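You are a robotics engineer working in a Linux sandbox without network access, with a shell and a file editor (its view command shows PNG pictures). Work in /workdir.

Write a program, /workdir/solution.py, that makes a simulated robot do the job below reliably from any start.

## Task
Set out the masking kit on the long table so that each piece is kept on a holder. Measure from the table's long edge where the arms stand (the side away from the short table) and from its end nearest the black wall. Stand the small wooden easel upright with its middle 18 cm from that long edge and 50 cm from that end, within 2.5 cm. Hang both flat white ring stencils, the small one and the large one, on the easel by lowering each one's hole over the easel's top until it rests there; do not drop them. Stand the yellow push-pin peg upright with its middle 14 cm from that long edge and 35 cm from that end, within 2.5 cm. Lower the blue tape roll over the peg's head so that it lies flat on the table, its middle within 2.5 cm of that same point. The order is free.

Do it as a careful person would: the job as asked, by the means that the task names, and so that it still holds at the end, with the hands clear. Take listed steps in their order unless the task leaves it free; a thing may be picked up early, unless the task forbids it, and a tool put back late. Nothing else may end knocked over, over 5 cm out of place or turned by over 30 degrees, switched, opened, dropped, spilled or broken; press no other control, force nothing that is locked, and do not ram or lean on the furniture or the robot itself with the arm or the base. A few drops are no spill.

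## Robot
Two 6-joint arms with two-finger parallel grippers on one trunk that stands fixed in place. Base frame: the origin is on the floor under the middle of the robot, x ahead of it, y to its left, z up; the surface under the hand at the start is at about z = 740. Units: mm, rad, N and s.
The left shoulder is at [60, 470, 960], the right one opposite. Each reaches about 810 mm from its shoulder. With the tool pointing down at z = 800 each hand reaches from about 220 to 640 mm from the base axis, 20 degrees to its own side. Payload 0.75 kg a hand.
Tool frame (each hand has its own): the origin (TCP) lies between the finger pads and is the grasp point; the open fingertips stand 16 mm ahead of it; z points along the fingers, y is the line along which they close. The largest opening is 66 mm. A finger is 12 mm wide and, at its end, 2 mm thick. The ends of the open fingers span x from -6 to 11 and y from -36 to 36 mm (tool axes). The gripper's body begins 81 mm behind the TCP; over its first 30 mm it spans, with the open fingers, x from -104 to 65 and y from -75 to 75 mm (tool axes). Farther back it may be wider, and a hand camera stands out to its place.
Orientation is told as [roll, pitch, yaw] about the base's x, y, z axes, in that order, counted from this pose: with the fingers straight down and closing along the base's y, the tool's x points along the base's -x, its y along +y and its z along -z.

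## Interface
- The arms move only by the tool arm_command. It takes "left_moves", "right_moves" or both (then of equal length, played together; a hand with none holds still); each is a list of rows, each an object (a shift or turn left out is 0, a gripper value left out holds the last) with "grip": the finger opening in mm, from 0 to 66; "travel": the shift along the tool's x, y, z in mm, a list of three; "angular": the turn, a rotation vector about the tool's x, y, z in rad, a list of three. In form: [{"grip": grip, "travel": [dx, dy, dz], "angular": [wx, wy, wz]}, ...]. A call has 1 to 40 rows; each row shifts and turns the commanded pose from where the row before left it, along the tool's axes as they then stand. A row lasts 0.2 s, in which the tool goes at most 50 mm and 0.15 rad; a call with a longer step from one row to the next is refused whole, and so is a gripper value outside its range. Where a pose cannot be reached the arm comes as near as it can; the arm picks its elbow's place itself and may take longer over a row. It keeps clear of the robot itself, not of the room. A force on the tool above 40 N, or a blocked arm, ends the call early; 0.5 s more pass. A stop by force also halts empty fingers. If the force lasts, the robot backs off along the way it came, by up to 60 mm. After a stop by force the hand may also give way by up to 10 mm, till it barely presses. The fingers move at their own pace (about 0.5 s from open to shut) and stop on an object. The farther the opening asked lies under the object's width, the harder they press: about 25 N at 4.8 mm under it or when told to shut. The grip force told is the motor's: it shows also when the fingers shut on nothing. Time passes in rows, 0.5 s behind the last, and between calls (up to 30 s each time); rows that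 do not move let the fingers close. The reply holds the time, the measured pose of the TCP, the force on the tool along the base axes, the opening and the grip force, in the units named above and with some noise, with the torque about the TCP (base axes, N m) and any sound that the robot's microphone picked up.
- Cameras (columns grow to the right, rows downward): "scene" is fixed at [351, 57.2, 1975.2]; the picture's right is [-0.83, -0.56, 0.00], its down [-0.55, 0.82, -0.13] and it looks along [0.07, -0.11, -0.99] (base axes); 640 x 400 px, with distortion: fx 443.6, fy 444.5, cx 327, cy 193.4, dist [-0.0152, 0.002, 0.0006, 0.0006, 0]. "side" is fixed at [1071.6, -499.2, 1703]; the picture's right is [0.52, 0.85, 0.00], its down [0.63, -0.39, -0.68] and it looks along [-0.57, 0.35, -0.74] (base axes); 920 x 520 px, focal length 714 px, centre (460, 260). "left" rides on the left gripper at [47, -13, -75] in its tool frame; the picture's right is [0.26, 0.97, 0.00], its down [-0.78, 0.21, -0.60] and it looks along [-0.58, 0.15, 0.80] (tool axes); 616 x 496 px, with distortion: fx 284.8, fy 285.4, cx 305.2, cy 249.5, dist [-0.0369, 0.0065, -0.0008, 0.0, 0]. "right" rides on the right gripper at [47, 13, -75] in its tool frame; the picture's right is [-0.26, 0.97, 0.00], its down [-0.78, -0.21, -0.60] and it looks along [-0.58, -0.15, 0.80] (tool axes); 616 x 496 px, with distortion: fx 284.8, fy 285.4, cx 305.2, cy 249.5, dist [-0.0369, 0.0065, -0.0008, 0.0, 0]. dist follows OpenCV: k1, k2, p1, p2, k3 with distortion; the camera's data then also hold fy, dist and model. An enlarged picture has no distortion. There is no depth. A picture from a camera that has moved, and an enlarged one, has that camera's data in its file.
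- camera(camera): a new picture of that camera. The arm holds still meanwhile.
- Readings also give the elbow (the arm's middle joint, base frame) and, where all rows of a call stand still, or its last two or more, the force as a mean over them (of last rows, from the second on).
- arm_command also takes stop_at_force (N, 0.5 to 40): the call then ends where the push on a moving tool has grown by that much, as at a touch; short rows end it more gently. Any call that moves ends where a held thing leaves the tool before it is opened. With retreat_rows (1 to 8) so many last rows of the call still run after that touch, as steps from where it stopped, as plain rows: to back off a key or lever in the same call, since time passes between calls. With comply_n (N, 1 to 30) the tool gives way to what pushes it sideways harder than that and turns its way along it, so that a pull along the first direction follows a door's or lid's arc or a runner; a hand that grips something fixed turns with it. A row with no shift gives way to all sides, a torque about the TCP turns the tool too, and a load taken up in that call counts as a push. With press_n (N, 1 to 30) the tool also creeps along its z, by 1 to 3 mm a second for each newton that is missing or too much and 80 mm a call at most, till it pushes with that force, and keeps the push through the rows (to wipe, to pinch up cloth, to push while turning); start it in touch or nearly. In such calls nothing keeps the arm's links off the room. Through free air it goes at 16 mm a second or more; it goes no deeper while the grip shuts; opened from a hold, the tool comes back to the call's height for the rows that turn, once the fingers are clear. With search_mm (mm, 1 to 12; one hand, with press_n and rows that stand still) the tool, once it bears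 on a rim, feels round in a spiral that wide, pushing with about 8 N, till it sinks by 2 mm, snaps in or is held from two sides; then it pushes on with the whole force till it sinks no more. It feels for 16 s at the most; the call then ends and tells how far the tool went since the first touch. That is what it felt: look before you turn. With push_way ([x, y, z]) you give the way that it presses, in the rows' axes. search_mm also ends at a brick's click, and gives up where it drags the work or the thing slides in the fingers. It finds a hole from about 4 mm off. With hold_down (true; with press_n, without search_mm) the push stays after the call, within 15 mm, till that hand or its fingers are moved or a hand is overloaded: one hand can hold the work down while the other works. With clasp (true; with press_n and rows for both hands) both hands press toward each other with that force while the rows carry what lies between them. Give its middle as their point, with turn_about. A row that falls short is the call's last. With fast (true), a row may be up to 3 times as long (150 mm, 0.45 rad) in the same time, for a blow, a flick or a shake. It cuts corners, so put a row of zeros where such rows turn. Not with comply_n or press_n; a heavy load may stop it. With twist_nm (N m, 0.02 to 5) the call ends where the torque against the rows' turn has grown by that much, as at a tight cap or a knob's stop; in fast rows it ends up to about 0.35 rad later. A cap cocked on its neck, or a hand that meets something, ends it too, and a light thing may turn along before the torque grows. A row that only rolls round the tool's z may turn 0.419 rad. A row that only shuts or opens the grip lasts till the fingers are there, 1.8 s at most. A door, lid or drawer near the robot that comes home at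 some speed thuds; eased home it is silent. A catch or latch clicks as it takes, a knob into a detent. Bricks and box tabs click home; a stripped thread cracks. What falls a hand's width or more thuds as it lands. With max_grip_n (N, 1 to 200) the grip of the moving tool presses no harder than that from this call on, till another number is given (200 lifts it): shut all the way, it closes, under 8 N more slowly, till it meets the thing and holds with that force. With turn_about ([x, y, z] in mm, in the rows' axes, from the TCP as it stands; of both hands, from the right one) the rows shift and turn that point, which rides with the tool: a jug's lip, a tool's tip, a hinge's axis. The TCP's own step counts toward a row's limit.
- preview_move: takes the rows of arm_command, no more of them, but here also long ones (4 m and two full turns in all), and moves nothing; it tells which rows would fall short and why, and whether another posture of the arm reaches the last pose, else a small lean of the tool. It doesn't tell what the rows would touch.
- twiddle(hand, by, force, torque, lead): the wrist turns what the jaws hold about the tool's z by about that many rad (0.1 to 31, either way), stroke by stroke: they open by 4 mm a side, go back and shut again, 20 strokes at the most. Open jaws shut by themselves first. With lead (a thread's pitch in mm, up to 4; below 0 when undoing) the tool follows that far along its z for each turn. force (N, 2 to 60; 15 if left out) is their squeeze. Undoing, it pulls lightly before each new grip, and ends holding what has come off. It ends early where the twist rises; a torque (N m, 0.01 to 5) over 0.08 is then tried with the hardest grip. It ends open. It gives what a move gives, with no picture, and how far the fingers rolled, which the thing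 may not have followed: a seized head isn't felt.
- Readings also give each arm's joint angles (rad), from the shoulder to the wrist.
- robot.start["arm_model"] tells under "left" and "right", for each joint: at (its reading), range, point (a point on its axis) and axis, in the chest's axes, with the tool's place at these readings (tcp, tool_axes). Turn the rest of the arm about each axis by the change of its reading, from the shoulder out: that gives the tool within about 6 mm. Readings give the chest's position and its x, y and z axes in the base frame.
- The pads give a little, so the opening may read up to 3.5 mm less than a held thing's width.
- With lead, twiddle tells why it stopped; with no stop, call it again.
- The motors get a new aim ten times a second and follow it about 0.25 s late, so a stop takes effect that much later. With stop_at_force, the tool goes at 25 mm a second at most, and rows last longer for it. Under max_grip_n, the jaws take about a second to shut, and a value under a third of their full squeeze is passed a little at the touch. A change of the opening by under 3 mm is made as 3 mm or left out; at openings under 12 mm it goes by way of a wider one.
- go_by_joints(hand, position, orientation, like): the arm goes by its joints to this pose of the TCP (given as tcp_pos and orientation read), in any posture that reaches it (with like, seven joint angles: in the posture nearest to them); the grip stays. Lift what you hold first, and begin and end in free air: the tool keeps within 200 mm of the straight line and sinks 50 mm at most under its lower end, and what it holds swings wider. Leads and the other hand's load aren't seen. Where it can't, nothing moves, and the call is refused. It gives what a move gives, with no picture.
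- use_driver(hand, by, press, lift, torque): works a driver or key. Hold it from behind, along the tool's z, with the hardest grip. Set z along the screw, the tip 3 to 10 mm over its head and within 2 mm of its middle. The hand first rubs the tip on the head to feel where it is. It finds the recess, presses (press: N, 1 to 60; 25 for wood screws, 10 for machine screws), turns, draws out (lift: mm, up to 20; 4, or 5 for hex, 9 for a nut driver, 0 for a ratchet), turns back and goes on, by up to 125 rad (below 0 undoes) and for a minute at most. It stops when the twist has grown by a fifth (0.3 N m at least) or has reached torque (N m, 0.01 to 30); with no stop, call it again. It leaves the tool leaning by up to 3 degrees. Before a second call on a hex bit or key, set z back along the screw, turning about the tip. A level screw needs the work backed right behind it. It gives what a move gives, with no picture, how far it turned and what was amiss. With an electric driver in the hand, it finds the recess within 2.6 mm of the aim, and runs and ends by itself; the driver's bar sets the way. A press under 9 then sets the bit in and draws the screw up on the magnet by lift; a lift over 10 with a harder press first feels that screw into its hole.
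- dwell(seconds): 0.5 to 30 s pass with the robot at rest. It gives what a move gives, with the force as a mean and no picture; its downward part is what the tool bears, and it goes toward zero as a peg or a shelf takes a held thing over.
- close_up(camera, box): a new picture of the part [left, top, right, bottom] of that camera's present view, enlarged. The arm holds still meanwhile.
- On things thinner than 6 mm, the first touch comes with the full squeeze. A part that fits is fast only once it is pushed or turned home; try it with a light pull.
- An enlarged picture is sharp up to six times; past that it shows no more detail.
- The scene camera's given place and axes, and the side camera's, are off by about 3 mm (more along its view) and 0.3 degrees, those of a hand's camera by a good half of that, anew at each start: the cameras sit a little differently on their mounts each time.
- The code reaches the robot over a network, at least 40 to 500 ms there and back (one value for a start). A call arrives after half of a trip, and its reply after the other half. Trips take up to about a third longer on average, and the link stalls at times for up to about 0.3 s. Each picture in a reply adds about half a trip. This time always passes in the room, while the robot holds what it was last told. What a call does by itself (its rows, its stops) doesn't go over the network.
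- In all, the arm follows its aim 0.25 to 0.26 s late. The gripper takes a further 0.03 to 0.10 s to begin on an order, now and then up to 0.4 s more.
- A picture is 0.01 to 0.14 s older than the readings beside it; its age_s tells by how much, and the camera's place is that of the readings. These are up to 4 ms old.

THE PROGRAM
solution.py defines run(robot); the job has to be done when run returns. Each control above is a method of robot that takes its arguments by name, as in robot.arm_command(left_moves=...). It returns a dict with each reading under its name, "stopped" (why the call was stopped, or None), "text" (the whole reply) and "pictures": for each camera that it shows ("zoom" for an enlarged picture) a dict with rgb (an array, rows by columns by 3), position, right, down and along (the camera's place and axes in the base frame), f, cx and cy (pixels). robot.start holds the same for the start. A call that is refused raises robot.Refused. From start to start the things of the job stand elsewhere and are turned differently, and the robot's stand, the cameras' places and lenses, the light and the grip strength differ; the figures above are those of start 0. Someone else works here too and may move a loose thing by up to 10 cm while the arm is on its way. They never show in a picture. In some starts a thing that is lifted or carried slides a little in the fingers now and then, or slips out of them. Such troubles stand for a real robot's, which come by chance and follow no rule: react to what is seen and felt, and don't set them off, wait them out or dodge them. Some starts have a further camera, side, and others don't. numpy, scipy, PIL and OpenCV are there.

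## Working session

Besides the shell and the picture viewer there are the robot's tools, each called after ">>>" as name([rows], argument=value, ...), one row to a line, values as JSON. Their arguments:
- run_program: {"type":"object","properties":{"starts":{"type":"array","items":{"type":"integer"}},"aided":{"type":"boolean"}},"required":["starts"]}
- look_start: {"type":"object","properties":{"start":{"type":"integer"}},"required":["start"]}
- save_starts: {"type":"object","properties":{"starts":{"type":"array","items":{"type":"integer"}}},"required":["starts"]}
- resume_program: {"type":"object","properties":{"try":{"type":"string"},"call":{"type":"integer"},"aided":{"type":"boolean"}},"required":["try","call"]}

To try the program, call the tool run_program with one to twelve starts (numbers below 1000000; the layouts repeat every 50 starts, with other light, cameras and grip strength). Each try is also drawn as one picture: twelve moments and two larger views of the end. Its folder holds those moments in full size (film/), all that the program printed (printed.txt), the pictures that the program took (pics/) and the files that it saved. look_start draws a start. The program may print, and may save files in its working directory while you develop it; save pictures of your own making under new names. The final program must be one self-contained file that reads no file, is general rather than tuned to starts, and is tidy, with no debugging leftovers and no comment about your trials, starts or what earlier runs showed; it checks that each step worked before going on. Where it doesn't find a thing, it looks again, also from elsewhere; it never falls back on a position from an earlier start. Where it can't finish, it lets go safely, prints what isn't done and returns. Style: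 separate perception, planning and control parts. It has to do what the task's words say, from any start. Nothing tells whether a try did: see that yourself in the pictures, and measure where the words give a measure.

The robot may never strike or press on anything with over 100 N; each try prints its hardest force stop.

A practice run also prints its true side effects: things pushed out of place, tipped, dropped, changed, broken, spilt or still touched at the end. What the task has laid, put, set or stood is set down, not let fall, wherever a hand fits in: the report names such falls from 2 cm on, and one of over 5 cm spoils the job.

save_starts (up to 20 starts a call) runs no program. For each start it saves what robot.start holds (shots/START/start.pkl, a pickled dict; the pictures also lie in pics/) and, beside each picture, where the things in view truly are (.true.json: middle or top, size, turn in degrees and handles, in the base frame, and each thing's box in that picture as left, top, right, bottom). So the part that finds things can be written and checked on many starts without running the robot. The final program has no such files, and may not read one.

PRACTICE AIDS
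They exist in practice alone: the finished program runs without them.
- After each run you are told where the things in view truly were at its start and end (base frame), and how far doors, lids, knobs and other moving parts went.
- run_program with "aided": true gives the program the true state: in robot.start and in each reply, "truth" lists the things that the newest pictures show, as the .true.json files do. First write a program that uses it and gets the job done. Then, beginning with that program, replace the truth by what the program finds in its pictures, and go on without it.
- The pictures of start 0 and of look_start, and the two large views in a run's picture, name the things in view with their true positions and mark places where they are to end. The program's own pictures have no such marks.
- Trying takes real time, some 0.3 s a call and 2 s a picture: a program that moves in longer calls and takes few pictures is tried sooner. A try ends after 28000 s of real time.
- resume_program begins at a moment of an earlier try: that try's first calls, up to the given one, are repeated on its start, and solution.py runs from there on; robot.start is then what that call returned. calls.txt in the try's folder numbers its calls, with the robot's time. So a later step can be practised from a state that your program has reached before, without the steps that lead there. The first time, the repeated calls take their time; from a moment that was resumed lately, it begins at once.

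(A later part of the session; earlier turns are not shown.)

```bash
cd /workdir; cat src/10_basics.py src/15_models.py src/20_view.py
```

```text
"""Sets out the masking kit: easel and peg on their marks, rings on the easel, tape round the peg.

All places are told in the frame of a flat map of the table that the scene camera gives at the
beginning. Each arm learns where its hand truly is in that frame by matching the pictures of its
own camera with the map. Units: mm, rad, N, s.
"""
import collections
import contextlib
import copy
import dataclasses
import functools
import itertools

import cv2
import numpy as np
from scipy.optimize import least_squares
from scipy.spatial import ConvexHull, KDTree
from scipy.spatial.transform import Rotation

TABLE_Z = 740.0
UP = np.array([0.0, 0.0, 1.0])
HANDS = ("left", "right")


class Setback(Exception):
    """A step did not work out; the job looks afresh and tries again."""


# ======================================================================================
# Geometry
# ======================================================================================

def pose(rotation=np.eye(3), place=(0, 0, 0)):
    """4x4 poses from rotations and places; leading axes are broadcast."""
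    rotation, place = np.asarray(rotation, float), np.asarray(place, float)
    out = np.zeros(np.broadcast_shapes(rotation.shape[:-2], place.shape[:-1]) + (4, 4))
    out[..., :3, :3], out[..., :3, 3], out[..., 3, 3] = rotation, place, 1
    return out


def shift(x=0.0, y=0.0, z=0.0):
    return pose(place=(x, y, z))


def about(axis, angle):
    """Rotation matrices about the x (0), y (1) or z (2) axis."""
    angle = np.asarray(angle, float)
    i, j = (axis + 1) % 3, (axis + 2) % 3
    out = np.zeros(angle.shape + (3, 3))
    out[..., axis, axis] = 1
    out[..., i, i] = out[..., j, j] = np.cos(angle)
    out[..., j, i], out[..., i, j] = np.sin(angle), -np.sin(angle)
    return out


def inverse(frame):
    back = np.swapaxes(frame[..., :3, :3], -1, -2)
    return pose(back, -(back @ frame[..., :3, 3:])[..., 0])


def carry(frame, points):
    """Points (n, 3) given in a frame, or in each of several, told in the frame's parent."""
    return points @ np.swapaxes(frame[..., :3, :3], -1, -2) + frame[..., None, :3, 3]


def twist(six):
    """The pose for a rotation vector followed by a place."""
    return pose(cv2.Rodrigues(np.array(six[:3], float))[0], six[3:])


def turn_between(a, b):
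    """The rotation vector, in a's axes, that turns pose a into pose b."""
    return Rotation.from_matrix(a[:3, :3].T @ b[:3, :3]).as_rotvec()


def distance(a, b):
    return float(np.linalg.norm(a[:3, 3] - b[:3, 3]))


def apart(a, b):
    """The distance of two poses as seen from above."""
    return float(np.linalg.norm(a[:2, 3] - b[:2, 3]))


def is_upright(frame):
    return frame[2, 2] > 0.99


def heading(frame):
    return np.arctan2(frame[..., 1, 0] - frame[..., 0, 1], frame[..., 0, 0] + frame[..., 1, 1])


def on_table(x, y, yaw=0.0):
    return pose(about(2, yaw), np.stack(np.broadcast_arrays(x, y, TABLE_Z), -1))


def raised(frame, height):
    return pose(place=np.multiply.outer(height, UP)) @ frame


def dot(a, b):
    return (a * b).sum(-1, keepdims=True)


def unit(vectors):
    return vectors / np.maximum(np.linalg.norm(vectors, axis=-1, keepdims=True), 1e-9)


def circle(count):
    angle = np.arange(count) * 2 * np.pi / count
    return np.stack([np.cos(angle), np.sin(angle), 0 * angle], -1)


def box_corners(xs, ys, zs):
    return np.array(list(itertools.product(xs, ys, zs)), float)


def line_of_poses(a, b, step=10.0):
    """Poses from a (left out) to b on a straight line, about `step` mm apart."""
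    turn = turn_between(a, b)
    count = int(max(distance(a, b), 200 * np.linalg.norm(turn)) / step) + 1
    part = np.arange(1, count + 1)[:, None] / count
    return pose(a[:3, :3] @ Rotation.from_rotvec(part * turn).as_matrix(),
                a[:3, 3] + part * (b[:3, 3] - a[:3, 3]))


def path_through(poses, step=10.0):
    legs = [line_of_poses(a, b, step) for a, b in zip(poses, poses[1:])]
    return np.concatenate([poses[0][None]] + legs)


def tool_reading(reply, hand):
    turn = Rotation.from_euler("xyz", reply[hand + "_orientation"]).as_matrix()
    return pose(turn @ about(1, np.pi), reply[hand + "_tcp_pos"])


class Kinematics:
    """One arm with a ball wrist. `base`, `offsets` and `mount` hold what calibration finds:
    the robot's pose in the map, the joints' zero errors and the hand camera's mounting error."""

    JOINTS = [0, 1, 3, 4, 5, 6]

    def __init__(self, start, hand):
        model = start["arm_model"][hand]
        at, self.limits, points, axes = (np.array(model[key], float)[self.JOINTS]
                                         for key in ("at", "range", "point", "axis"))
        frame, straight = shift(*start["chest position"]), []
        for angle, point, axis in zip(at, points, unit(axes)):
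            straight.append(carry(frame, point[None])[0])
            frame = frame @ shift(*point) @ twist([*(-angle * axis), 0, 0, 0]) @ shift(*-point)
        side = np.sign(axes[0, 2])
        self.signs = np.array([side, 1, 1, side, 1, side])
        self.shoulder = straight[1]
        upper = straight[2] - straight[1]
        self.upper, self.crook = np.hypot(upper[0], upper[2]), np.arctan2(upper[0], upper[2])
        self.fore = np.linalg.norm(straight[4] - straight[2])
        self.hand = np.linalg.norm(np.array(model["tcp"]) - points[4])
        self.base, self.offsets, self.mount = np.eye(4), np.zeros(6), np.eye(4)
        self.seat = inverse(tool_reading(start, hand)) @ View(start["pictures"][hand]).place

    def nominal(self, joints):
        """The tool's pose as the robot itself reckons it."""
        a = np.moveaxis(joints * self.signs, -1, 0)
        first, second = a[1] + self.crook, a[1] + a[2]
        out = self.upper * np.sin(first) + self.fore * np.sin(second)
        up = self.upper * np.cos(first) + self.fore * np.cos(second)
        wrist = self.shoulder + np.stack([out * np.cos(a[0]), out * np.sin(a[0]), up], -1)
        turn = about(2, a[0]) @ about(1, second) @ about(2, a[3]) @ about(1, a[4]) @ about(2, a[5])
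        return pose(turn, wrist + self.hand * turn[..., 2])

    def tool(self, joints):
        """The tool's true pose in the map."""
        return self.base @ self.nominal(joints + self.offsets)

    def camera(self, joints):
        """The hand camera's true pose in the map."""
        return self.tool(joints) @ self.mount @ self.seat

    def joints(self, tool):
        """The joint readings at which the tool truly has a pose."""
        return self.solve(inverse(self.base) @ tool) - self.offsets

    def solve(self, tool):
        """The joints for a pose as the robot reckons it, elbow up; NaN beyond reach."""
        wrist = tool[..., :3, 3] - self.hand * tool[..., :3, 2] - self.shoulder
        waist = np.arctan2(wrist[..., 1], wrist[..., 0])
        out = np.hypot(wrist[..., 0], wrist[..., 1])
        cosine = ((out ** 2 + wrist[..., 2] ** 2 - self.upper ** 2 - self.fore ** 2)
                  / (2 * self.upper * self.fore))
        bend = np.arccos(np.where(np.abs(cosine) < 1, cosine, np.nan))
        first = np.arctan2(out, wrist[..., 2]) - np.arctan2(
            self.fore * np.sin(bend), self.upper + self.fore * np.cos(bend))
        rest = about(1, -first - bend) @ about(2, -waist) @ tool[..., :3, :3]
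        angles = np.stack([waist, first - self.crook, bend + self.crook,
                           np.arctan2(rest[..., 1, 2], rest[..., 0, 2]),
                           np.arccos(np.clip(rest[..., 2, 2], -1, 1)),
                           np.arctan2(rest[..., 2, 1], -rest[..., 2, 0])], -1)
        return angles * self.signs

    def slack(self, joints):
        """How far (rad) a posture is from joint limits, a straight wrist and a stretched elbow;
        near the last, the joints' friction reads as a large force on the tool."""
        room = np.minimum(joints - self.limits[:, 0], self.limits[:, 1] - joints).min(-1)
        room = np.minimum.reduce([room, 0.55 * (joints[..., 2] - self.crook - 0.45),
                                  joints[..., 4] - 0.15, 1.9 - np.abs(joints[..., 3])])
        return np.nan_to_num(room, nan=-1.0)

    @staticmethod
    def swung_up(joints, angles):
        """Postures with the whole arm swung up from the shoulder by each of the angles."""
        return joints[..., None, :] - np.outer(angles, np.eye(6)[1])

    def pointing(self, place, lean=0.0, roll=0.0):
        """A tool pose at a place, its fingers leaning away from the shoulder."""
        bearing = np.arctan2(place[1] - self.shoulder[1], place[0] - self.shoulder[0])
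        return pose(about(2, bearing) @ about(1, np.pi - lean) @ about(2, roll), place)


# ======================================================================================
# Models of the kit and of the gripper
# ======================================================================================

SPINS = pose(about(2, np.radians(np.arange(0, 360, 15))))


class Shape:
    """A thing's build in its own frame (origin under its middle, z up): outline samples for
    the cameras, convex pieces filled with balls (x, y, z, radius), and the poses in which it
    rests on a table, the upright one first."""

    def __init__(self, name, colour, contrast, is_round):
        self.name, self.colour, self.contrast, self.is_round = name, colour, contrast, is_round
        self.far, self.near, self.tangent, self.outward = np.zeros((4, 0, 3))
        self.girth, self.balls, self.pieces = np.zeros(0), np.zeros((0, 4)), []
        self.rests = [np.eye(4)]

    def add_samples(self, far, near, tangent, outward, girth):
        far, near, tangent, outward = np.broadcast_arrays(far, near, tangent, outward)
        self.far, self.near = np.vstack([self.far, far]), np.vstack([self.near, near])
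        self.tangent = np.vstack([self.tangent, tangent])
        self.outward = np.vstack([self.outward, outward])
        self.girth = np.r_[self.girth, np.full(len(far), girth)]

    def add_flanks(self, a, b, radius, count):
        """The two sides of a cylinder between two points."""
        points = np.linspace(a, b, count + 2)[1:-1]
        for side in (1, -1):
            self.add_samples(points, points, side * unit(np.subtract(b, a)), np.zeros(3), radius)

    def add_rod(self, a, b, radius, count):
        self.add_flanks(a, b, radius, count)
        along = unit(np.subtract(b, a))
        out = unit(np.cross(along, circle(8)))
        self.add_samples(b + radius * out, b + radius * out, np.cross(along, out), out, 0)
        self.add_piece(np.linspace(a, b - along * 2, 48), radius)

    def add_rim(self, far, near, count, hole=False):
        """A round edge: (radius, height) of the circle that makes the outline on the side
        away from the camera, and of the one that does on the side towards it."""
        out = circle(count)
        self.add_samples(out * far[0] + UP * far[1], out * near[0] + UP * near[1],
                         np.cross(UP, out), -out if hole else out, 0)

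    def add_board(self, low, high):
        corners = np.array([[low[0], low[1], 0], [high[0], low[1], 0],
                            [high[0], high[1], 0], [low[0], high[1], 0]], float)
        for a, b in zip(corners, np.roll(corners, -1, 0)):
            points = np.linspace(a, b, int(np.linalg.norm(b - a) / 8) + 2)[1:-1]
            self.add_samples(points + UP * high[2], points + UP * low[2], unit(b - a),
                             np.cross(unit(b - a), UP), 0)
        spans = (np.linspace(a + 2.5, b - 2.5, n) for a, b, n in zip(low, high, (17, 5, 1)))
        self.add_piece(box_corners(*spans), 2.5)

    def add_band(self, radii, heights, radius):
        """A flat ring's body, sector by sector."""
        spokes = circle(24)
        for pair in zip(spokes, np.roll(spokes, 1, 0)):
            self.add_piece([spoke * r + UP * z for spoke in pair for r in radii for z in heights],
                           radius)

    def add_piece(self, centres, radius):
        self.pieces.append((np.array(centres, float), radius))
        balls = np.c_[centres, np.full(len(centres), radius)]
        self.balls = np.unique(np.vstack([self.balls, balls]), axis=0)

    def add_rest(self, up):
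        """A way to lie toppled: with this direction of the thing's own pointing upward."""
        turn = twist([*(unit(np.cross(up, UP)) * np.arccos(unit(up)[2])), 0, 0, 0])
        x, y, z, radius = self.balls_at(turn).T
        self.rests.append(shift(-x.mean(), -y.mean(), (radius - z).max()) @ turn)

    @property
    def radius(self):
        return (np.hypot(*self.balls.T[:2]) + self.balls[:, 3]).max()

    @property
    def height(self):
        return (self.balls[:, 2] + self.balls[:, 3]).max()

    def balls_at(self, frame):
        return np.c_[carry(frame, self.balls[:, :3]), self.balls[:, 3]]

    def nearest_rest(self, frame):
        rests = np.concatenate([rest @ SPINS[:None if self.is_round else 1] for rest in self.rests])
        return rests[(rests[:, 2, :3] @ frame[2, :3]).argmax()]

    def at_rest(self, frame):
        """The pose nearest to a given one in which the thing rests on the table."""
        rest = self.nearest_rest(frame)
        spot = frame @ inverse(rest)
        return on_table(*spot[:2, 3], heading(spot)) @ rest

    def outline(self, frames, eye, some=slice(None)):
        """Outline points and their outward ways as seen from `eye`, in the thing's frame."""
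        sight = carry(inverse(frames), eye[None]) - self.far[some]
        facing = dot(sight, self.outward[some]) * sight[..., 2:] > 0
        across = unit(np.cross(self.tangent[some], sight))
        outward = np.where(dot(across, self.outward[some]) < 0, -across, across)
        points = np.where(facing, self.near[some], self.far[some])
        return points + self.girth[some, None] * outward, outward

    def covers(self, frame, eye, points):
        """Whether points of the thing's frame are in line with its own body, seen from `eye`."""
        eye = carry(inverse(frame), eye[None])
        spans = np.linalg.norm(np.cross(unit(points - eye)[:, None], self.balls[:, :3] - eye), axis=-1)
        return (spans < self.balls[:, 3] + 0.8).any(1)


LEGS = np.array([[[40.5, -37.5, 1], [8, -2, 140]], [[-40.5, -37.5, 1], [-8, -2, 140]],
                 [[0, 48.8, 1], [0, 0, 135]]])
LEG_RADIUS = 3.3
LEDGE = np.array([[-50, -52, 30.5], [50, -28, 35.5]])
RING_WALL, RING_THICKNESS = 20.0, 4.0
TAPE_BORE, TAPE_RADIUS, TAPE_HEIGHT = 32.0, 45.0, 24.0


def make_easel():
    easel = Shape("easel", "warm", 0.2, False)
    for foot, top in LEGS:
        easel.add_rod(foot, top, LEG_RADIUS, 14)
    easel.add_board(*LEDGE)
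    for up in ([0, 0.916, -0.402], [0.824, -0.546, -0.153], [-0.824, -0.546, -0.153]):
        easel.add_rest(np.array(up))
    return easel


def make_ring(name, bore):
    ring = Shape(name, "bright", 0.035, True)
    ring.bore = bore
    ring.add_rim((bore + RING_WALL - 0.4, 3.2), (bore + RING_WALL - 0.4, 2.3), 48)
    ring.add_rim((bore, 3.8), (bore, 3.5), 48, hole=True)
    ring.add_band((bore + 2, bore + RING_WALL - 2), [2], 2)
    return ring


def make_peg():
    peg = Shape("peg", "yellow", 0.2, True)
    peg.add_rim((10.7, 29.5), (11.6, 0), 32)
    for low, high, radius, count in ((0, 3.5, 11.6, 6), (9, 21, 6.3, 5), (27, 30, 10.6, 6)):
        peg.add_flanks(low * UP, high * UP, radius, count)
    peg.add_piece(np.vstack([circle(8) * 7.4 + UP * height for height in (4, 26)]), 4)
    peg.add_rest(np.array([1, 0, 0]))
    return peg


def make_tape():
    tape = Shape("tape roll", "blue", 0.2, True)
    tape.add_rim((TAPE_RADIUS, 22.4), (TAPE_RADIUS, 0), 48)
    tape.add_rim((TAPE_BORE + 4, 23.4), (TAPE_BORE + 4, 23.4), 48, hole=True)
    tape.add_band([38.5], (6.5, 17.5), 6.5)
    return tape


EASEL, PEG, TAPE = make_easel(), make_peg(), make_tape()
LARGE_RING, SMALL_RING = make_ring("large ring", 45.0), make_ring("small ring", 30.0)
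RINGS = (LARGE_RING, SMALL_RING)
KIT = (EASEL, PEG, TAPE) + RINGS

# Where things are to stand: (from the long edge, from the end).
EASEL_MARK, PEG_MARK = (180.0, 500.0), (140.0, 350.0)

FULL_OPENING = 66.0
# Cuts across a finger: (z, least x, most x, thickness).
FINGER_CUTS = ((16, -2, 8.5, 2.5), (0, -6, 14, 9), (-20, -13, 20, 19), (-40, -22, 27, 28),
               (-54, -26, 29, 30), (-76, -19, 21, 30))
# The slab that the arms are mounted on, in the robot's frame.
STAND = box_corners((-200, 188), (-620, 620), (800, 862))


def finger_corners(opening):
    """Corner points of the two fingers, in tool axes."""
    finger = np.vstack([box_corners((left, right), (opening / 2, opening / 2 + thickness), [z])
                        for z, left, right, thickness in FINGER_CUTS])
    return [finger, finger * [1, -1, 1]]


@functools.cache
def gripper_corners(opening):
    """Convex parts of the gripper: fingers, rail, bracket, hand camera and wrist."""
    rail = np.vstack([box_corners((-19, 22), (-77, 77), (-102, -74)),
                      box_corners((-36, 33), (-40, 40), (-104, -96))])
    bracket = np.vstack([box_corners([x], (-22, 22), [z]) for x, z in (
        (-100, -94), (-111, -112), (-111, -123), (-73, -139), (-25, -135), (-25, -85))])
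    return finger_corners(opening) + [rail, bracket, box_corners((20, 66), (-35, 35), (-94, -70)),
                                      box_corners((-32, 32), (-32, 32), (-235, -100))]


# ======================================================================================
# Perception: pictures, the table and the hands' true poses
# ======================================================================================

class View:
    """A picture with its camera; `place` is the camera's pose in the map."""

    def __init__(self, picture):
        self.rgb = np.asarray(picture["rgb"], np.float32)
        self.focal = np.array([picture["f"], picture.get("fy", picture["f"])])
        self.centre = np.array([picture["cx"], picture["cy"]]) - 0.5
        self.dist = np.array(picture.get("dist", np.zeros(5)), float)
        axes = np.array([picture["right"], picture["down"], picture["along"]]).T
        self.place = pose(Rotation.from_matrix(axes).as_matrix(), picture["position"])
        self.clear = np.pad(np.ones(np.subtract(self.rgb.shape[:2], 4), np.float32), 2)
        self.channels = {}

    @property
    def eye(self):
        return self.place[:3, 3]

    def project(self, points):
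        local = (points - self.eye) @ self.place[:3, :3]
        x, y = np.moveaxis(local[..., :2] / np.maximum(local[..., 2:], 1.0), -1, 0)
        k1, k2, p1, p2, _ = self.dist
        r2 = np.minimum(x * x + y * y, 4)
        stretch = 1 + r2 * (k1 + r2 * k2)
        u = x * stretch + 2 * p1 * x * y + p2 * (r2 + 2 * x * x)
        v = y * stretch + 2 * p2 * x * y + p1 * (r2 + 2 * y * y)
        return np.clip(np.stack([u, v], -1) * self.focal + self.centre, -3000, 3000)

    def pixel_size(self, points):
        """How many mm a pixel covers at these points."""
        return np.maximum((points - self.eye) @ self.place[:3, 2], 1.0) / self.focal[0]

    def hide(self, points, margin):
        """Marks the part of the picture that a convex body covers, and `margin` mm around it."""
        hull = cv2.convexHull(self.project(points).round().astype(np.int32))
        width = 2 * margin / max(np.median(self.pixel_size(points)), 0.2)
        cv2.fillConvexPoly(self.clear, hull, 0)
        cv2.polylines(self.clear, [hull], True, 0, int(width) + 1)

    def without(self, things):
        """The same view with the given things (shape: pose) hidden."""
        view = copy.copy(self)
        view.clear = self.clear.copy()
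        for shape, frame in things.items():
            for centres, radius in shape.pieces:
                view.hide(carry(frame, centres), radius + 1.5)
        return view

    def channel(self, colour):
        """A log picture in which things of that colour stand out, whatever the exposure."""
        if colour not in self.channels:
            r, g, b = np.moveaxis(np.log(cv2.GaussianBlur(self.rgb, (0, 0), 0.7) + 12), -1, 0)
            self.channels[colour] = {
                "bright": (r + g + b) / 3, "warm": np.minimum(r - b, 0.9), "blue": b - r,
                "yellow": np.clip(np.minimum(r, g) - b, 0.4, 1.0)}[colour]
        return self.channels[colour]


def sample(image, pixels, outside=0.0):
    """Interpolated values of an image at pixel places (n, m, 2)."""
    pixels = np.asarray(pixels, np.float32)
    return cv2.remap(image, pixels[..., 0], pixels[..., 1], cv2.INTER_LINEAR, borderValue=outside)


def masked_blur(image, mask, sigma):
    weight = cv2.GaussianBlur(mask, (0, 0), sigma)
    return cv2.GaussianBlur(image * mask, (0, 0), sigma) / np.maximum(weight, 1e-3)


def peak_offset(before, at, after):
    """Where the parabola through three values has its top, counted from the middle one."""
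    return np.clip(0.5 * (after - before) / np.maximum(2 * at - before - after, 1e-9), -0.5, 0.5)


class TableMap:
    """The table top's brightness and fine pattern, seen from straight above."""

    CELL, PATCH = 1.5, 14
    AREA = ((120, 960), (-680, 680))
    RIM = 4.0   # along the long edge, the table's dark top shows this far beyond its paper cover

    def __init__(self, views):
        x, y = np.meshgrid(*(np.arange(*span, self.CELL) for span in self.AREA), indexing="ij")
        self.points = np.stack([x, y, np.full_like(x, TABLE_Z)], -1)
        *layers, seen = map(np.array, zip(*map(self.flatten, views)))
        weights = np.array([np.minimum(cv2.distanceTransform(part, cv2.DIST_L1, 3), 20)
                            for part in seen.astype(np.uint8)])
        self.grey, self.pattern = (layers * weights).sum(1) / np.maximum(weights.sum(0), 1e-3)
        self.seen = seen.any(0)

    def flatten(self, view):
        """A view's brightness and pattern on the table's plane, and where they can be trusted."""
        pixels = view.project(self.points)
        drop = view.eye[2] - TABLE_Z
        seen = ((sample(view.clear, pixels) > 0.99)
                & (np.linalg.norm(self.points - view.eye, axis=-1) < 3 * drop))
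        grey, mask = sample(view.channel("bright"), pixels), seen.astype(np.float32)
        return grey, (masked_blur(grey, mask, 0.9) - masked_blur(grey, mask, 6)) * mask, seen

    def match(self, view, reach):
        """Rays of a view (camera axes) and the map points that they show, looked for within
        `reach` mm of where the view's place puts them."""
        _, pattern, seen = self.flatten(view)
        half, far = self.PATCH, self.PATCH + int(reach / self.CELL)
        whole = cv2.blur((seen & self.seen).astype(np.float32), (2 * half + 1,) * 2) > 0.95
        detail = cv2.cornerMinEigenVal(pattern, 2 * half - 7, 3) * whole
        detail[:far], detail[-far - 1:], detail[:, :far], detail[:, -far - 1:] = 0, 0, 0, 0
        corners = (detail == cv2.dilate(detail, np.ones((13, 13)))) & (detail > 2e-6)
        assumed, found = [], []
        for i, j in np.argwhere(corners)[np.argsort(-detail[corners])[:150]]:
            fit = cv2.matchTemplate(self.pattern[i - far:i + far + 1, j - far:j + far + 1],
                                    pattern[i - half:i + half + 1, j - half:j + half + 1],
                                    cv2.TM_CCOEFF_NORMED)
            a, b = np.unravel_index(fit.argmax(), fit.shape)
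            if fit[a, b] > 0.6 and 0 < min(a, b) and max(a, b) < len(fit) - 1:
                moved = np.array([a + peak_offset(*fit[a - 1:a + 2, b]),
                                  b + peak_offset(*fit[a, b - 1:b + 2])]) - (far - half)
                assumed.append(self.points[i, j])
                found.append(self.points[i, j, :2] + self.CELL * moved)
        if len(found) >= 12:
            assumed, found = np.array(assumed), np.array(found)
            _, agree = cv2.findHomography(assumed[:, :2].copy(), found, cv2.RANSAC,
                                          1.5 + reach / 25)
            if agree is not None and agree.sum() >= 12:
                agree = agree.ravel() > 0
                return (assumed[agree] - view.eye) @ view.place[:3, :3], found[agree]
        return None

    def darkest(self, views):
        """Each cell as dark as any view shows it; NaN where none does. Beyond the table's edges
        some view meets the black wall or the robot's stand, so the top stands out brightly."""
        darkest = np.where(self.seen, self.grey, np.nan)
        for grey, _, seen in map(self.flatten, views):
            grey -= np.median((grey - self.grey)[seen & self.seen])
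            darkest = np.fmin(darkest, np.where(seen, grey, np.nan))
        return darkest

    def find_corner(self, views):
        """The table's corner as a frame: x runs away from the long edge, y away from the end."""
        darkest = self.darkest(views)

        def strongest_rise(axis, yaw, along):
            """Over the straight lines across an axis: the most rise in brightness, and where."""
            across = np.arange(*self.AREA[axis], 1.0)
            spots = np.zeros((len(across), len(along), 3))
            spots[..., axis], spots[..., 1 - axis] = across[:, None], along
            cells = (spots @ about(2, yaw).T - self.points[0, 0]) / self.CELL
            grey = sample(darkest, cells[..., 1::-1], np.nan)
            rise = np.nan_to_num(1 - np.exp(grey[:-6] - grey[6:])).clip(-0.5, 1).mean(1)
            return rise.max(), across[3:-3][rise.argmax()], yaw

        front, edge, yaw = max(strongest_rise(0, yaw, np.arange(-400, 400, 4.0))
                               for yaw in np.arange(-0.12, 0.12, 0.002))
        side, end, _ = strongest_rise(1, yaw, np.arange(edge + 20, edge + 400, 2.0))
        if min(front, side) < 0.25:
            raise Setback("an edge of the table is not to be seen")
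        return on_table(0, 0, yaw) @ shift(edge - self.RIM, end)


def landing_errors(place, rays, spots):
    """How far rays from a camera meet the table from the spots where they should."""
    ways = rays @ place[:3, :3].T
    return (place[:2, 3] + ways[:, :2] * (TABLE_Z - place[2, 3]) / ways[:, 2:] - spots).ravel()


def register(table_map, view):
    """Corrects a hand view's place by the table's pattern; gives the last matches, or None."""
    for reach in (60, 12, 5):
        matches = table_map.match(view, reach)
        if matches is None:
            return None
        fit = least_squares(lambda x: landing_errors(view.place @ twist(x), *matches),
                            np.zeros(6), loss="soft_l1", f_scale=0.5, x_scale=[0.01] * 3 + [1] * 3)
        view.place = view.place @ twist(fit.x)
    return matches if len(matches[0]) >= 20 else None


def calibrate(arms, sightings):
    """Fits the robot's pose in the map, the joints' zero errors and the cameras' mounts to
    sightings (arm, joint readings, matches). Gives each sighting's median error in mm."""
    each = [0.05] * 6 + [0.003] * 3 + [1.8] * 3
    spread = np.array([0.006] * 3 + [10, 10, 4] + each * len(arms))

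    def errors(x):
        values = x * spread
        base = on_table(500, 0) @ twist(values[:6]) @ inverse(on_table(500, 0))
        for arm, own in zip(arms, values[6:].reshape(len(arms), -1)):
            arm.kin.base, arm.kin.offsets, arm.kin.mount = base, own[:6], twist(own[6:])
        return [landing_errors(arm.kin.camera(joints), *matches)
                for arm, joints, matches in sightings]

    def residuals(x):
        return np.concatenate([x] + [np.arcsinh(e) * np.sqrt(24 / len(e)) for e in errors(x)])

    fit = least_squares(residuals, np.zeros(len(spread)))
    return [float(np.median(np.abs(e))) for e in errors(fit.x)]
```

```bash
cd /workdir; cat src/30_things.py src/35_cameras.py
```

```text
# ======================================================================================
# Perception: the things
# ======================================================================================

@dataclasses.dataclass
class Sighting:
    frame: np.ndarray   # the thing's pose
    support: float      # share of its visible outline that the pictures bear out
    visible: float      # share of its outline that is in view
    misfit: float       # how far its visible outline lies from the edges, on average


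class Freedom:
    """How a fit may move a thing about a pivot, as three turns (rad) and three shifts (mm):
    the usual `spread` of each, and the `steps` of each that a first, coarse search tries."""

    def __init__(self, spread, steps):
        self.spread = np.array(spread)
        self.trials = np.array([twist(six) for six in itertools.product(*steps)])


SHIFTS, TURNS, NONE = np.arange(-12, 13, 3.0), np.arange(-0.3, 0.31, 0.1), [0.0]
STANDING = Freedom((0.01, 0.01, 0.5, 30, 30, 1.5), (NONE, NONE, TURNS[1:-1], SHIFTS, SHIFTS, NONE))
HANGING = Freedom((0.3, 0.3, 0.3, 10, 10, 10), (NONE, NONE, NONE, SHIFTS, SHIFTS, NONE))
GRIPPED = Freedom((0.004, 0.004, 0.15, 4, 4, 1), (NONE, NONE, TURNS, SHIFTS[2:-2], SHIFTS[2:-2], NONE))
SLIDING = Freedom((0.05, 0.3, 0.1, 6, 2, 6), (NONE, TURNS, NONE, SHIFTS, NONE, SHIFTS))
WORK_AREA = ((170, 820), (-580, 520))
MISS = 1.6  # an edge farther than this from the outline does not bear it out


def outline_scores(shape, frames, view, stride=1):
    """For each pose, how well the thing's colour ends at its outline (0 to 1)."""
    scores = []
    for some in np.array_split(frames, len(frames) // 500 + 1):
        points, outward = shape.outline(some, view.eye, slice(None, None, stride))
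        inner, outer = (view.project(carry(some, points + step * outward)) for step in (-3.2, 3.2))
        image = view.channel(shape.colour)
        clear = sample(view.clear, inner) * sample(view.clear, outer)
        rise = np.clip((sample(image, inner) - sample(image, outer)) / shape.contrast / 2, -1, 1)
        scores.append((rise * clear).sum(1) / np.maximum(clear.sum(1), 0.5 * clear.shape[1]))
    return np.concatenate(scores)


def find_edges(shape, frame, view, reach):
    """Looks across the outline for the thing's true edge, up to `reach` mm away. Gives the
    points in the thing's frame, their normals and edge pixels, and which are found and visible."""
    points, outward = shape.outline(frame, view.eye)
    world = carry(frame, points)
    pixels, size = view.project(world), view.pixel_size(world)
    normal = unit(view.project(carry(frame, points + shape.tangent)) - pixels)[:, ::-1] * [1, -1]
    normal *= np.sign(((view.project(carry(frame, points + outward)) - pixels) * normal)
                      .sum(-1, keepdims=True))
    pace = np.maximum(0.5, 0.35 / size)
    half = int(np.median(np.maximum(reach / size, 2) / pace)) + 4
    steps = np.arange(-half, half + 1)
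    line = pixels[:, None] + (pace[:, None] * steps)[..., None] * normal[:, None]
    values, clear = sample(view.channel(shape.colour), line), sample(view.clear, line) > 0.99
    fall = (values[:, :-6] + values[:, 1:-5] + values[:, 2:-4]
            - values[:, 4:-2] - values[:, 5:-1] - values[:, 6:]) / 3
    fall *= clear[:, :-6] & clear[:, 6:]
    crest = (fall[:, 1:-1] >= fall[:, :-2]) & (fall[:, 1:-1] >= fall[:, 2:])
    merit = np.minimum(fall[:, 1:-1], 4 * shape.contrast) * (1 - 0.6 * np.abs(steps[4:-4]) / half)
    best, rows = (merit * crest).argmax(1) + 1, np.arange(len(points))
    offset = steps[3:-3][best] + peak_offset(*(fall[rows, best + k] for k in (-1, 0, 1)))
    visible = clear[:, half - 3] & clear[:, half + 3]
    if shape in (EASEL, PEG):
        visible &= ~shape.covers(frame, view.eye, points + 2.5 * outward)
    found = visible & crest[rows, best - 1] & (fall[rows, best] > 0.6 * shape.contrast)
    return points, normal, pixels + (offset * pace)[:, None] * normal, found, visible


def edge_misses(frame, view, points, normal, edge):
    """How far outline points lie from their edges: in mm, or in pixels where those are coarse."""
    world = carry(frame, points)
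    size = view.pixel_size(world)
    return ((view.project(world) - edge) * normal).sum(-1) * size / np.maximum(size, 0.7)


def fit_pose(shape, guess, view, freedom=STANDING, pivot=None):
    """Moves a guessed pose until the thing's outline lies on its edges in the picture."""
    pivot = pose(place=guess[:3, 3]) if pivot is None else pivot

    def moved(change):
        frame = pivot @ change @ inverse(pivot) @ guess
        if shape.is_round:
            return frame @ pose(about(2, -heading(inverse(guess) @ frame)))
        return frame

    trials = moved(freedom.trials)
    stray = np.linalg.norm(carry(trials - guess, shape.far), axis=-1).mean(-1)
    coarse = freedom.trials[(outline_scores(shape, trials, view) - 0.006 * stray).argmax()]
    change = np.r_[turn_between(np.eye(4), coarse), coarse[:3, 3]] / freedom.spread
    for reach in (7, 5, 3, 2):
        *parts, found, _ = find_edges(shape, moved(twist(change * freedom.spread)), view, reach)

        def residuals(x, edges=tuple(part[found] for part in parts), scale=reach / 3):
            off = edge_misses(moved(twist(x * freedom.spread)), view, *edges)
            return np.r_[0.5 * np.sign(off) * scale * np.sqrt(np.log1p((off / scale) ** 2)), x]

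        change = least_squares(residuals, change, max_nfev=12).x
    frame = moved(twist(change * freedom.spread))
    *parts, found, visible = find_edges(shape, frame, view, 2)
    misses = np.where(found, np.abs(edge_misses(frame, view, *parts)), np.inf)
    count = max(visible.sum(), 1)
    return Sighting(frame, (misses < MISS).sum() / count, visible.mean(),
                    np.minimum(misses[visible], MISS).sum() / count)


def fit_held(shape, guess, view, tool):
    """A held thing's pose. The closing fingers shift and turn it only as it stands on the
    table; that it has slid or swung between the pads takes clear evidence. A ring is too thin
    to slide far without falling out."""
    pads = tool @ shift(3, 0, 8)
    gripped = fit_pose(shape, guess, view, GRIPPED, pose(guess[:3, :3], pads[:3, 3]))
    if gripped.support > 0.8 or shape in RINGS:
        return gripped
    slid = fit_pose(shape, guess, view, SLIDING, pads)
    return slid if slid.support > gripped.support + 0.2 else gripped


def search_table(shape, rest, view, count=3):
    """The likeliest poses of a thing that rests on the table in a given way."""
    pitch = 4.0
    x, y = np.meshgrid(*(np.arange(*span, pitch) for span in WORK_AREA), indexing="ij")
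    worth = np.ones(x.shape, bool)
    if shape in (EASEL, PEG):
        pixels = view.project(np.stack([x, y, np.full_like(x, TABLE_Z + shape.height / 4)], -1))
        tint = cv2.blur(sample(view.channel(shape.colour), pixels), (3, 3))
        patches = cv2.morphologyEx(tint, cv2.MORPH_TOPHAT, np.ones((13, 13)))
        strong = (patches > shape.contrast) & (sample(view.clear, pixels) > 0.99)
        disc = cv2.getStructuringElement(cv2.MORPH_ELLIPSE, (int(2 * shape.radius / pitch) | 1,) * 2)
        worth = cv2.dilate(strong.astype(np.uint8), disc) > 0
    yaws = [0.0] if shape.is_round and is_upright(rest) else np.arange(0, 2 * np.pi, np.pi / 18)
    frames = np.concatenate([on_table(x[worth], y[worth], yaw) for yaw in yaws]) @ rest
    if not len(frames):
        return []
    frames = frames[np.argsort(-outline_scores(shape, frames, view, 5))[:3000]]
    scores, best = outline_scores(shape, frames, view), []
    while len(best) < count and scores.max() > 0.15:
        best.append(frames[scores.argmax()])
        alike = ((np.linalg.norm(frames[:, :3, 3] - best[-1][:3, 3], axis=1) < 15)
                 & ((frames * best[-1])[:, :3, :3].sum((1, 2)) > 2.6))
        scores[alike] = 0
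    return best


class Cameras:
    """Takes pictures and hides the robot's own body in them."""

    def __init__(self, robot, arms):
        self.robot, self.arms = robot, arms
        self.lens = View(robot.start["pictures"]["scene"])
        self.size = np.array(self.lens.rgb.shape[1::-1])

    def masked(self, picture):
        view = View(picture)
        view.hide(carry(self.arms[0].kin.base, STAND), 3)
        for arm in self.arms:
            for part in arm.body():
                view.hide(part, 4)
        return view

    def overview(self):
        return self.masked(self.robot.camera(camera="scene")["pictures"]["scene"])

    def enlarged(self, middle, part):
        """That part of the scene camera's view around a pixel, kept within the view."""
        box = self.size * np.clip(part, 1 / 6, 1)
        corner = np.clip(middle - box / 2, 0, self.size - box)
        reply = self.robot.close_up(camera="scene",
                                    box=np.r_[corner, corner + box].astype(int).tolist())
        return self.masked(reply["pictures"]["zoom"])

    def quarters(self):
        return [self.enlarged(self.size * corner, 0.54)
                for corner in itertools.product((0, 1), repeat=2)]

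    def close_view(self, shape, frame):
        middle = frame[:3, 3] + frame[:3, 2] * shape.height / 3
        span = 2 * (shape.radius + 35) / self.lens.pixel_size(middle)
        return self.enlarged(self.lens.project(middle), span / self.size[1])

    def hand_view(self, arm):
        """The picture of an arm's camera; its `joints` are the arm's at that moment."""
        view = View(self.robot.camera(camera=arm.hand)["pictures"][arm.hand])
        view.joints = arm.kin.solve(view.place @ inverse(arm.kin.seat))
        view.place = arm.kin.camera(view.joints)
        for finger in finger_corners(arm.gap):
            view.hide(carry(arm.kin.tool(view.joints), finger), 1.5)
        return view
```

```bash
cd /workdir; cat src/40_planning.py
```

```text
# ======================================================================================
# Planning
# ======================================================================================

CARRY_HEIGHT = 25.0     # things travel this low wherever the way is free
APPROACH = 70.0         # the hand comes and goes this far along its fingers
RELEASE = 9.0           # the fingers open by this much to let go


@dataclasses.dataclass(eq=False)
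class Hold:
    frame: np.ndarray   # the tool's pose in the thing's frame
    width: float        # what the fingers close on
    opening: float      # their opening on the way there
    cost: float


@dataclasses.dataclass
class Move:
    """A thing and the poses in which it may be let go."""
    shape: Shape
    goals: np.ndarray
    costs: np.ndarray
    entry: float        # the height above the table from which it is lowered
    base: Shape = None  # the thing that it is lowered over
    is_aside: bool = False


@dataclasses.dataclass
class Plan:
    arm: "Arm"
    hold: Hold
    start: np.ndarray   # the thing's pose, for round things turned to suit the hold


def grasp_pose(point, closing, pointing, pad):
    """The tool pose that has the point `pad` of its own at a point of the thing."""
    turn = np.stack([np.cross(closing, pointing), closing, pointing], -1)
    return pose(turn, point - turn @ pad)


def leaning(closing, degrees):
    """The fingers' direction: as near to straight down as may be, then turned about `closing`."""
    down = unit(closing * closing[2] - UP)
    return np.cos(np.radians(degrees)) * down + np.sin(np.radians(degrees)) * np.cross(closing, down)


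def wall_holds(inner, outer, floor, top):
    """Holds across a ring's wall, with the fingers' lowest corner `floor` above its underside."""
    width = outer - inner
    for lean, closing in itertools.product((0, 15, -15, 30, -30), ([1.0, 0, 0], [-1.0, 0, 0])):
        closing = np.array(closing)
        frame = grasp_pose(np.zeros(3), closing, leaning(closing, lean), np.zeros(3))
        finger = carry(frame, finger_corners(width)[0])
        finger = np.linspace(finger[:8], np.roll(finger[:8], 4, 0), 20).reshape(-1, 3)
        lowest = finger[:, 2].min()
        along = finger[finger[:, 2] - lowest < top - floor, 1]
        frame = shift(inner + width / 2, -(along.min() + along.max()) / 2, floor - lowest) @ frame
        yield Hold(frame, width, width + 22, abs(lean) / 15)


def peg_holds():
    """Holds across the head. Flat ones by the fingertips reach farthest and set a toppled peg
    up; those on the foot and from end to end only serve to turn a toppled one round."""
    across = np.array([0, 1.0, 0])
    for lean in (0, 20, -20, 35, -35, 50, -50):
        frame = grasp_pose(28 * UP, across, leaning(across, lean), [3.5, 0, 0])
        yield Hold(frame, 22, 50, (lean / 37) ** 2)
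    for (lean, height), side in itertools.product(((48, 28), (60, 28), (90, 2), (130, 2)), (1, -1)):
        frame = grasp_pose(height * UP, across, leaning(across, side * lean), [3.5, 0, 10])
        yield Hold(frame, 22.5, 50, 3)
    for closing in (UP, -UP):
        yield Hold(grasp_pose(15 * UP, closing, across, [3.5, 0, 10]), 30, 55, 3)


def easel_holds():
    """Holds on a single leg, from outside; the flattest serve for a toppled easel."""
    for (foot, top), swing, lean, side in itertools.product(
            LEGS, (0, 25, -25), (35, 50, 65, 100), (1, -1)):
        along = unit(top - foot)
        closing = Rotation.from_rotvec(along * np.radians(swing)).apply(unit(np.cross(along, UP)))
        point = foot + along * (90 - foot[2]) / along[2]
        frame = grasp_pose(point, side * closing, leaning(closing, lean), [3.5, 0, 8])
        yield Hold(frame, 2 * LEG_RADIUS, 24, abs(lean - 45) / 20 + abs(swing) / 25)


@functools.cache
def holds_for(shape):
    if shape in RINGS:
        holds = wall_holds(shape.bore, shape.bore + RING_WALL, 0, RING_THICKNESS)
    elif shape is TAPE:
        holds = wall_holds(TAPE_BORE, TAPE_RADIUS, 7, TAPE_HEIGHT)
    else:
        holds = peg_holds() if shape is PEG else easel_holds()
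    return sorted(holds, key=lambda hold: hold.cost)


@functools.cache
def gripper_planes(opening):
    return [np.unique(ConvexHull(part).equations.round(4), axis=0).astype(np.float32)
            for part in gripper_corners(opening)]


def gripper_gap(tools, opening, balls):
    """For each tool pose, the least room between the gripper and the balls."""
    middles = carry(tools, np.array([[0, 0, -90.0]])).reshape(-1, 3)
    balls = balls[KDTree(middles).query(balls[:, :3])[0] < 190]
    local = carry(inverse(tools), balls[:, :3]).astype(np.float32)
    gaps = [(local @ planes[:, :3].T + planes[:, 3]).max(-1) - balls[:, 3]
            for planes in gripper_planes(round(opening))]
    return np.min(gaps, axis=(0, -1), initial=40)


def load_gap(frames, load, balls):
    """For each pose of a carried thing, the least room between it and the balls."""
    spans, nearest = KDTree(balls[:, :3]).query(carry(frames, load[:, :3]))
    return (spans - balls[nearest, 3] - load[:, 3]).min(-1)


def height_of(frames, load):
    """How far the lowest point of a thing is above the table."""
    return (carry(frames, load[:, :3])[..., 2] - load[:, 3]).min(-1) - TABLE_Z


def crowding(gap, wanted, least):
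    """A cost for having less room than wanted."""
    return np.where(gap > least, 4 * (np.maximum(wanted - gap, 0) / (wanted - least)) ** 2, np.inf)


def withdrawal(tools):
    """The tool poses between a grasp and the free air behind it."""
    return tools[..., None, :, :] @ pose(place=np.outer([0, 15, 40, APPROACH], -UP))


def rides_on_easel(things, shape):
    return (shape in RINGS and shape in things and EASEL in things
            and apart(things[shape], things[EASEL]) < 22 and things[shape][2, 3] > TABLE_Z + 12)


class Planner:
    """Finds holds, goal poses and routes for one move among the other things."""

    def __init__(self, arms, things, move):
        self.arms, self.move, self.frame = arms, move, things[move.shape]
        carried = [move.shape] + [ring for ring in RINGS
                                  if move.shape is EASEL and rides_on_easel(things, ring)]
        self.load = np.vstack([shape.balls_at(inverse(self.frame) @ things[shape])
                               for shape in carried])
        (_, _, low), (front, side, high) = STAND[0], STAND[-1]
        stand = box_corners([front - 15], np.arange(-side, side, 20), (low + 15, high - 15))
        stand = np.c_[carry(arms[0].kin.base, stand), np.full(len(stand), 15)]
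        self.others = np.vstack([stand] + [shape.balls_at(frame) for shape, frame in things.items()
                                           if shape not in carried])

    def hand_costs(self, arm, tools, opening):
        """The cost in reach and room of each run of tool poses (runs, poses, 4, 4). The arm
        swings up from a run's last pose, or down to it."""
        postures = arm.kin.joints(tools)
        swing = arm.kin.tool(arm.kin.swung_up(postures[:, -1], (0.1, 0.2, 0.3)))
        tools = np.concatenate([tools, swing], 1)
        costs = crowding(arm.kin.slack(postures).min(-1), 0.35, 0.04)
        costs[~(np.abs(np.diff(postures, axis=1)).max((1, 2)) < 1.5)] = np.inf
        free = np.isfinite(costs)
        if free.any():
            lowest = np.array([carry(tools[free], part)[..., 2].min((1, 2)) - TABLE_Z
                               for part in gripper_corners(round(opening))])
            costs[free] += (crowding(gripper_gap(tools[free], opening, self.others).min(-1), 12, 2)
                            + crowding(lowest[:2].min(0), -0.5, -1)
                            + crowding(lowest[2:].min(0), 25, 10))
        return costs

    def pick_costs(self, arm, hold, starts):
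        tools = starts @ hold.frame
        run = np.concatenate([raised(tools, CARRY_HEIGHT)[:, None], withdrawal(tools)], 1)
        own = gripper_gap(withdrawal(hold.frame), hold.opening, self.load).min()
        return self.hand_costs(arm, run, hold.opening) + crowding(own, 6, 2)

    def put_costs(self, arm, hold):
        goals = self.move.goals
        rise = np.outer(self.move.entry - height_of(goals, self.load), np.linspace(1, 0.1, 7))
        descent = raised(goals[:, None], rise)
        run = np.concatenate([descent @ hold.frame, withdrawal(goals @ hold.frame)], 1)
        return self.move.costs + self.hand_costs(arm, run, hold.width + RELEASE)

    def route(self, arm, hold, start, goal):
        """The thing's poses from `start` to the point from which it is lowered to `goal`."""
        sideways = unit(np.cross(UP, goal[:3, 3] - start[:3, 3]))
        turn = turn_between(start, goal)
        for level, detour, way in itertools.product(
                (CARRY_HEIGHT, 55, EASEL.height + 30), (0, 60, -60, 130, -130), (0, 1)):
            half = twist([*(turn / 2 - way * np.pi * unit(turn)), 0, 0, 0])
            via = pose((start @ half)[:3, :3], (start + goal)[:3, 3] / 2 + detour * sideways)
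            path = path_through([start, via, goal])
            to_go = np.linalg.norm(path[:, :2, 3] - goal[:2, 3], axis=1)
            climb = self.move.entry - 1.5 * np.maximum(to_go - self.move.shape.radius - 40, 0)
            path = raised(path, np.maximum(level, climb) - height_of(path, self.load))
            path = np.concatenate([line_of_poses(start, path[0]), path])
            postures = arm.kin.joints(path @ hold.frame)
            slack = arm.kin.slack(postures)
            if (slack.min() < np.clip(min(slack[0], slack[-1]) - 0.03, 0, 0.12)
                    or np.abs(np.diff(postures, axis=0)).max() > 0.6):
                continue
            room = np.minimum(load_gap(path, self.load, self.others),
                              gripper_gap(path @ hold.frame, hold.width, self.others))
            if room.min() > min(12, room[0] - 1, room[-1] - 1):
                return path
        return None

    def delivery(self, arm, hold, start):
        """The best goal for a held thing and the route to it."""
        costs = self.put_costs(arm, hold)
        now = arm.kin.joints(start @ hold.frame)
        costs += 0.3 * np.nan_to_num(np.abs(arm.kin.joints(self.move.goals @ hold.frame) - now).max(-1))
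        for index in np.argsort(costs)[:6]:
            if np.isfinite(costs[index]):
                path = self.route(arm, hold, start, self.move.goals[index])
                if path is not None:
                    return self.move.goals[index], path
        return None

    def plan(self, failures):
        """The best arm and hold, or None where the move cannot be made now. `failures` counts
        how often each pair of them has gone wrong."""
        clear = load_gap(self.move.goals, self.load, self.others) > (-7 if self.move.base else 15)
        self.move.costs = np.where(clear, self.move.costs, np.inf)
        starts = self.frame @ SPINS if self.move.shape.is_round else self.frame[None]
        options = []
        for hold, arm in itertools.product(holds_for(self.move.shape), self.arms):
            picks = self.pick_costs(arm, hold, starts)
            if np.isfinite(picks).any():
                puts = self.put_costs(arm, hold)
                end = arm.kin.joints(self.move.goals[puts.argmin()] @ hold.frame)
                travel = np.abs(arm.kin.joints(starts @ hold.frame) - end).max(-1)
                costs = (hold.cost + failures[arm, hold] + picks + puts.min()
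                         + 0.3 * np.nan_to_num(travel))
                options += [(costs[i], Plan(arm, hold, starts[i])) for i in np.argsort(costs)[:3]
                            if np.isfinite(costs[i])]
        for _, plan in sorted(options, key=lambda option: option[0])[:12]:
            if self.delivery(plan.arm, plan.hold, raised(plan.start, CARRY_HEIGHT)):
                return plan
        return None


def ring_seats(ring, balls, axis):
    """For each way of turning and tilting a ring, the lowest pose to which it can be lowered
    over the balls around an upright axis."""
    turns = np.concatenate([SPINS[:, :3, :3] @ about(1, np.radians(tilt)) for tilt in (0, 8, 16, 24)])
    centres = axis + box_corners(np.arange(-12, 13, 1.5), np.arange(-12, 13, 1.5), [0])[:, :2]
    across = balls[:, :2] - centres[:, None]
    seats = []
    for turn in turns:
        slope = across @ turn[:2, 2] / turn[2, 2]
        radial = np.sqrt((across ** 2).sum(-1) + slope ** 2)
        beside = np.maximum(np.abs(radial - ring.bore - RING_WALL / 2) - RING_WALL / 2, 0)
        bulge = np.sqrt(np.maximum(balls[:, 3] ** 2 - beside ** 2, 0))
        heights = np.where(bulge > 0, balls[:, 2] + bulge + slope, TABLE_Z).max(-1)
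        best = (heights + 0.1 * np.linalg.norm(centres - axis, axis=1)).argmin()
        seats.append(pose(turn, [*centres[best], heights[best]]))
    return np.array(seats)


def hanging_move(ring, things):
    balls = np.vstack([shape.balls_at(frame) for shape, frame in things.items()
                       if shape is EASEL or (shape is not ring and rides_on_easel(things, shape))])
    seats = ring_seats(ring, balls, things[EASEL][:2, 3])
    settling = seats[:, 2, 3] - seats[:, 2, 3].min()
    costs = np.where(settling < 10, settling / 4 + 3 * np.arccos(seats[:, 2, 2]), np.inf)
    return Move(ring, seats, costs, EASEL.height + 22, EASEL)


def tape_move(things, mark):
    """The roll goes down a little off the peg's axis, which leaves room for the inner finger."""
    goals = on_table(*things[PEG][:2, 3]) @ SPINS @ shift(5)
    costs = np.linalg.norm(goals[:, :2, 3] - mark[:2, 3], axis=1) / 10
    return Move(TAPE, goals, costs, PEG.height + 18, PEG)


class Agenda:
    """Knows the wanted end state and tells what is still to do."""

    # A thing is put right while that is easy; once something rests on it or round it, it stays.
    BARE_TOLERANCE, TOLERANCE = 12.0, 20.0
    NEEDS = {TAPE: [PEG], LARGE_RING: [EASEL], SMALL_RING: [EASEL, LARGE_RING]}

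    def __init__(self, corner):
        self.corner = corner
        self.marks = {EASEL: corner @ shift(*EASEL_MARK), PEG: corner @ shift(*PEG_MARK)}
        self.marks.update({TAPE: self.marks[PEG], LARGE_RING: self.marks[EASEL],
                           SMALL_RING: self.marks[EASEL]})

    def is_done(self, things, shape):
        if shape not in things:
            return False
        if shape in RINGS:
            return rides_on_easel(things, shape)
        frame = things[shape]
        off = apart(frame, self.marks[shape])
        if shape is TAPE:
            return (off < self.TOLERANCE and PEG in things
                    and apart(frame, things[PEG]) < TAPE_BORE - PEG.radius + 2)
        in_use = any(self.is_done(things, other) for other in self.NEEDS if self.NEEDS[other][0] is shape)
        return is_upright(frame) and off < (self.TOLERANCE if in_use else self.BARE_TOLERANCE)

    def undone(self, things):
        return [shape for shape in KIT if not self.is_done(things, shape)]

    def move_for(self, things, shape):
        if shape in RINGS:
            return hanging_move(shape, things)
        if shape is TAPE:
            return tape_move(things, self.marks[TAPE])
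        return Move(shape, self.marks[shape] @ SPINS, np.zeros(len(SPINS)), CARRY_HEIGHT)

    def room_at(self, things, shape, places):
        """The room that a thing leaves, at each place, to the other things and their marks."""
        taken = [(frame[:2, 3], other.radius) for other, frame in [*things.items(), *self.marks.items()]
                 if other is not shape]
        return np.min([np.linalg.norm(places - middle, axis=-1) - radius - shape.radius
                       for middle, radius in taken], axis=0)

    def aside_move(self, things, shape):
        """A move to some open spot, where the thing is in nobody's way. A toppled thing is laid
        with its top towards the robot, which is how a hand can set it up."""
        spots = self.corner @ pose(place=box_corners(
            np.arange(130, 350, 35), np.arange(120, 850, 35), [0]))
        places = spots[:, :2, 3]
        ways = [np.linalg.norm(places - frame[:2, 3], axis=1)
                for frame in (things[shape], self.marks[shape])]
        merit = 6 * np.minimum(self.room_at(things, shape, places), 70) - ways[0] - ways[1]
        goals = (spots[np.argsort(-merit)[:12:3], None] @ SPINS[::3]).reshape(-1, 4, 4)
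        goals = goals @ shape.nearest_rest(things[shape])
        return Move(shape, goals, 8 * (1 + goals[:, 0, 2]), CARRY_HEIGHT, is_aside=True)

    def moves(self, things):
        """The moves whose turn has come, in the order in which to try them."""
        undone = self.undone(things)
        return [self.move_for(things, shape) for shape in undone
                if shape in things and not set(self.NEEDS.get(shape, [])) & set(undone)]

    def aside_moves(self, things):
        """Moves that may clear the way when no other can be made, the most crowded thing first."""
        loose = [shape for shape in self.undone(things) if shape in things]
        if TAPE in things and PEG in loose and TAPE not in loose:
            loose.append(TAPE)
        loose.sort(key=lambda shape: self.room_at(things, shape, things[shape][:2, 3]))
        return [self.aside_move(things, shape) for shape in loose]
```

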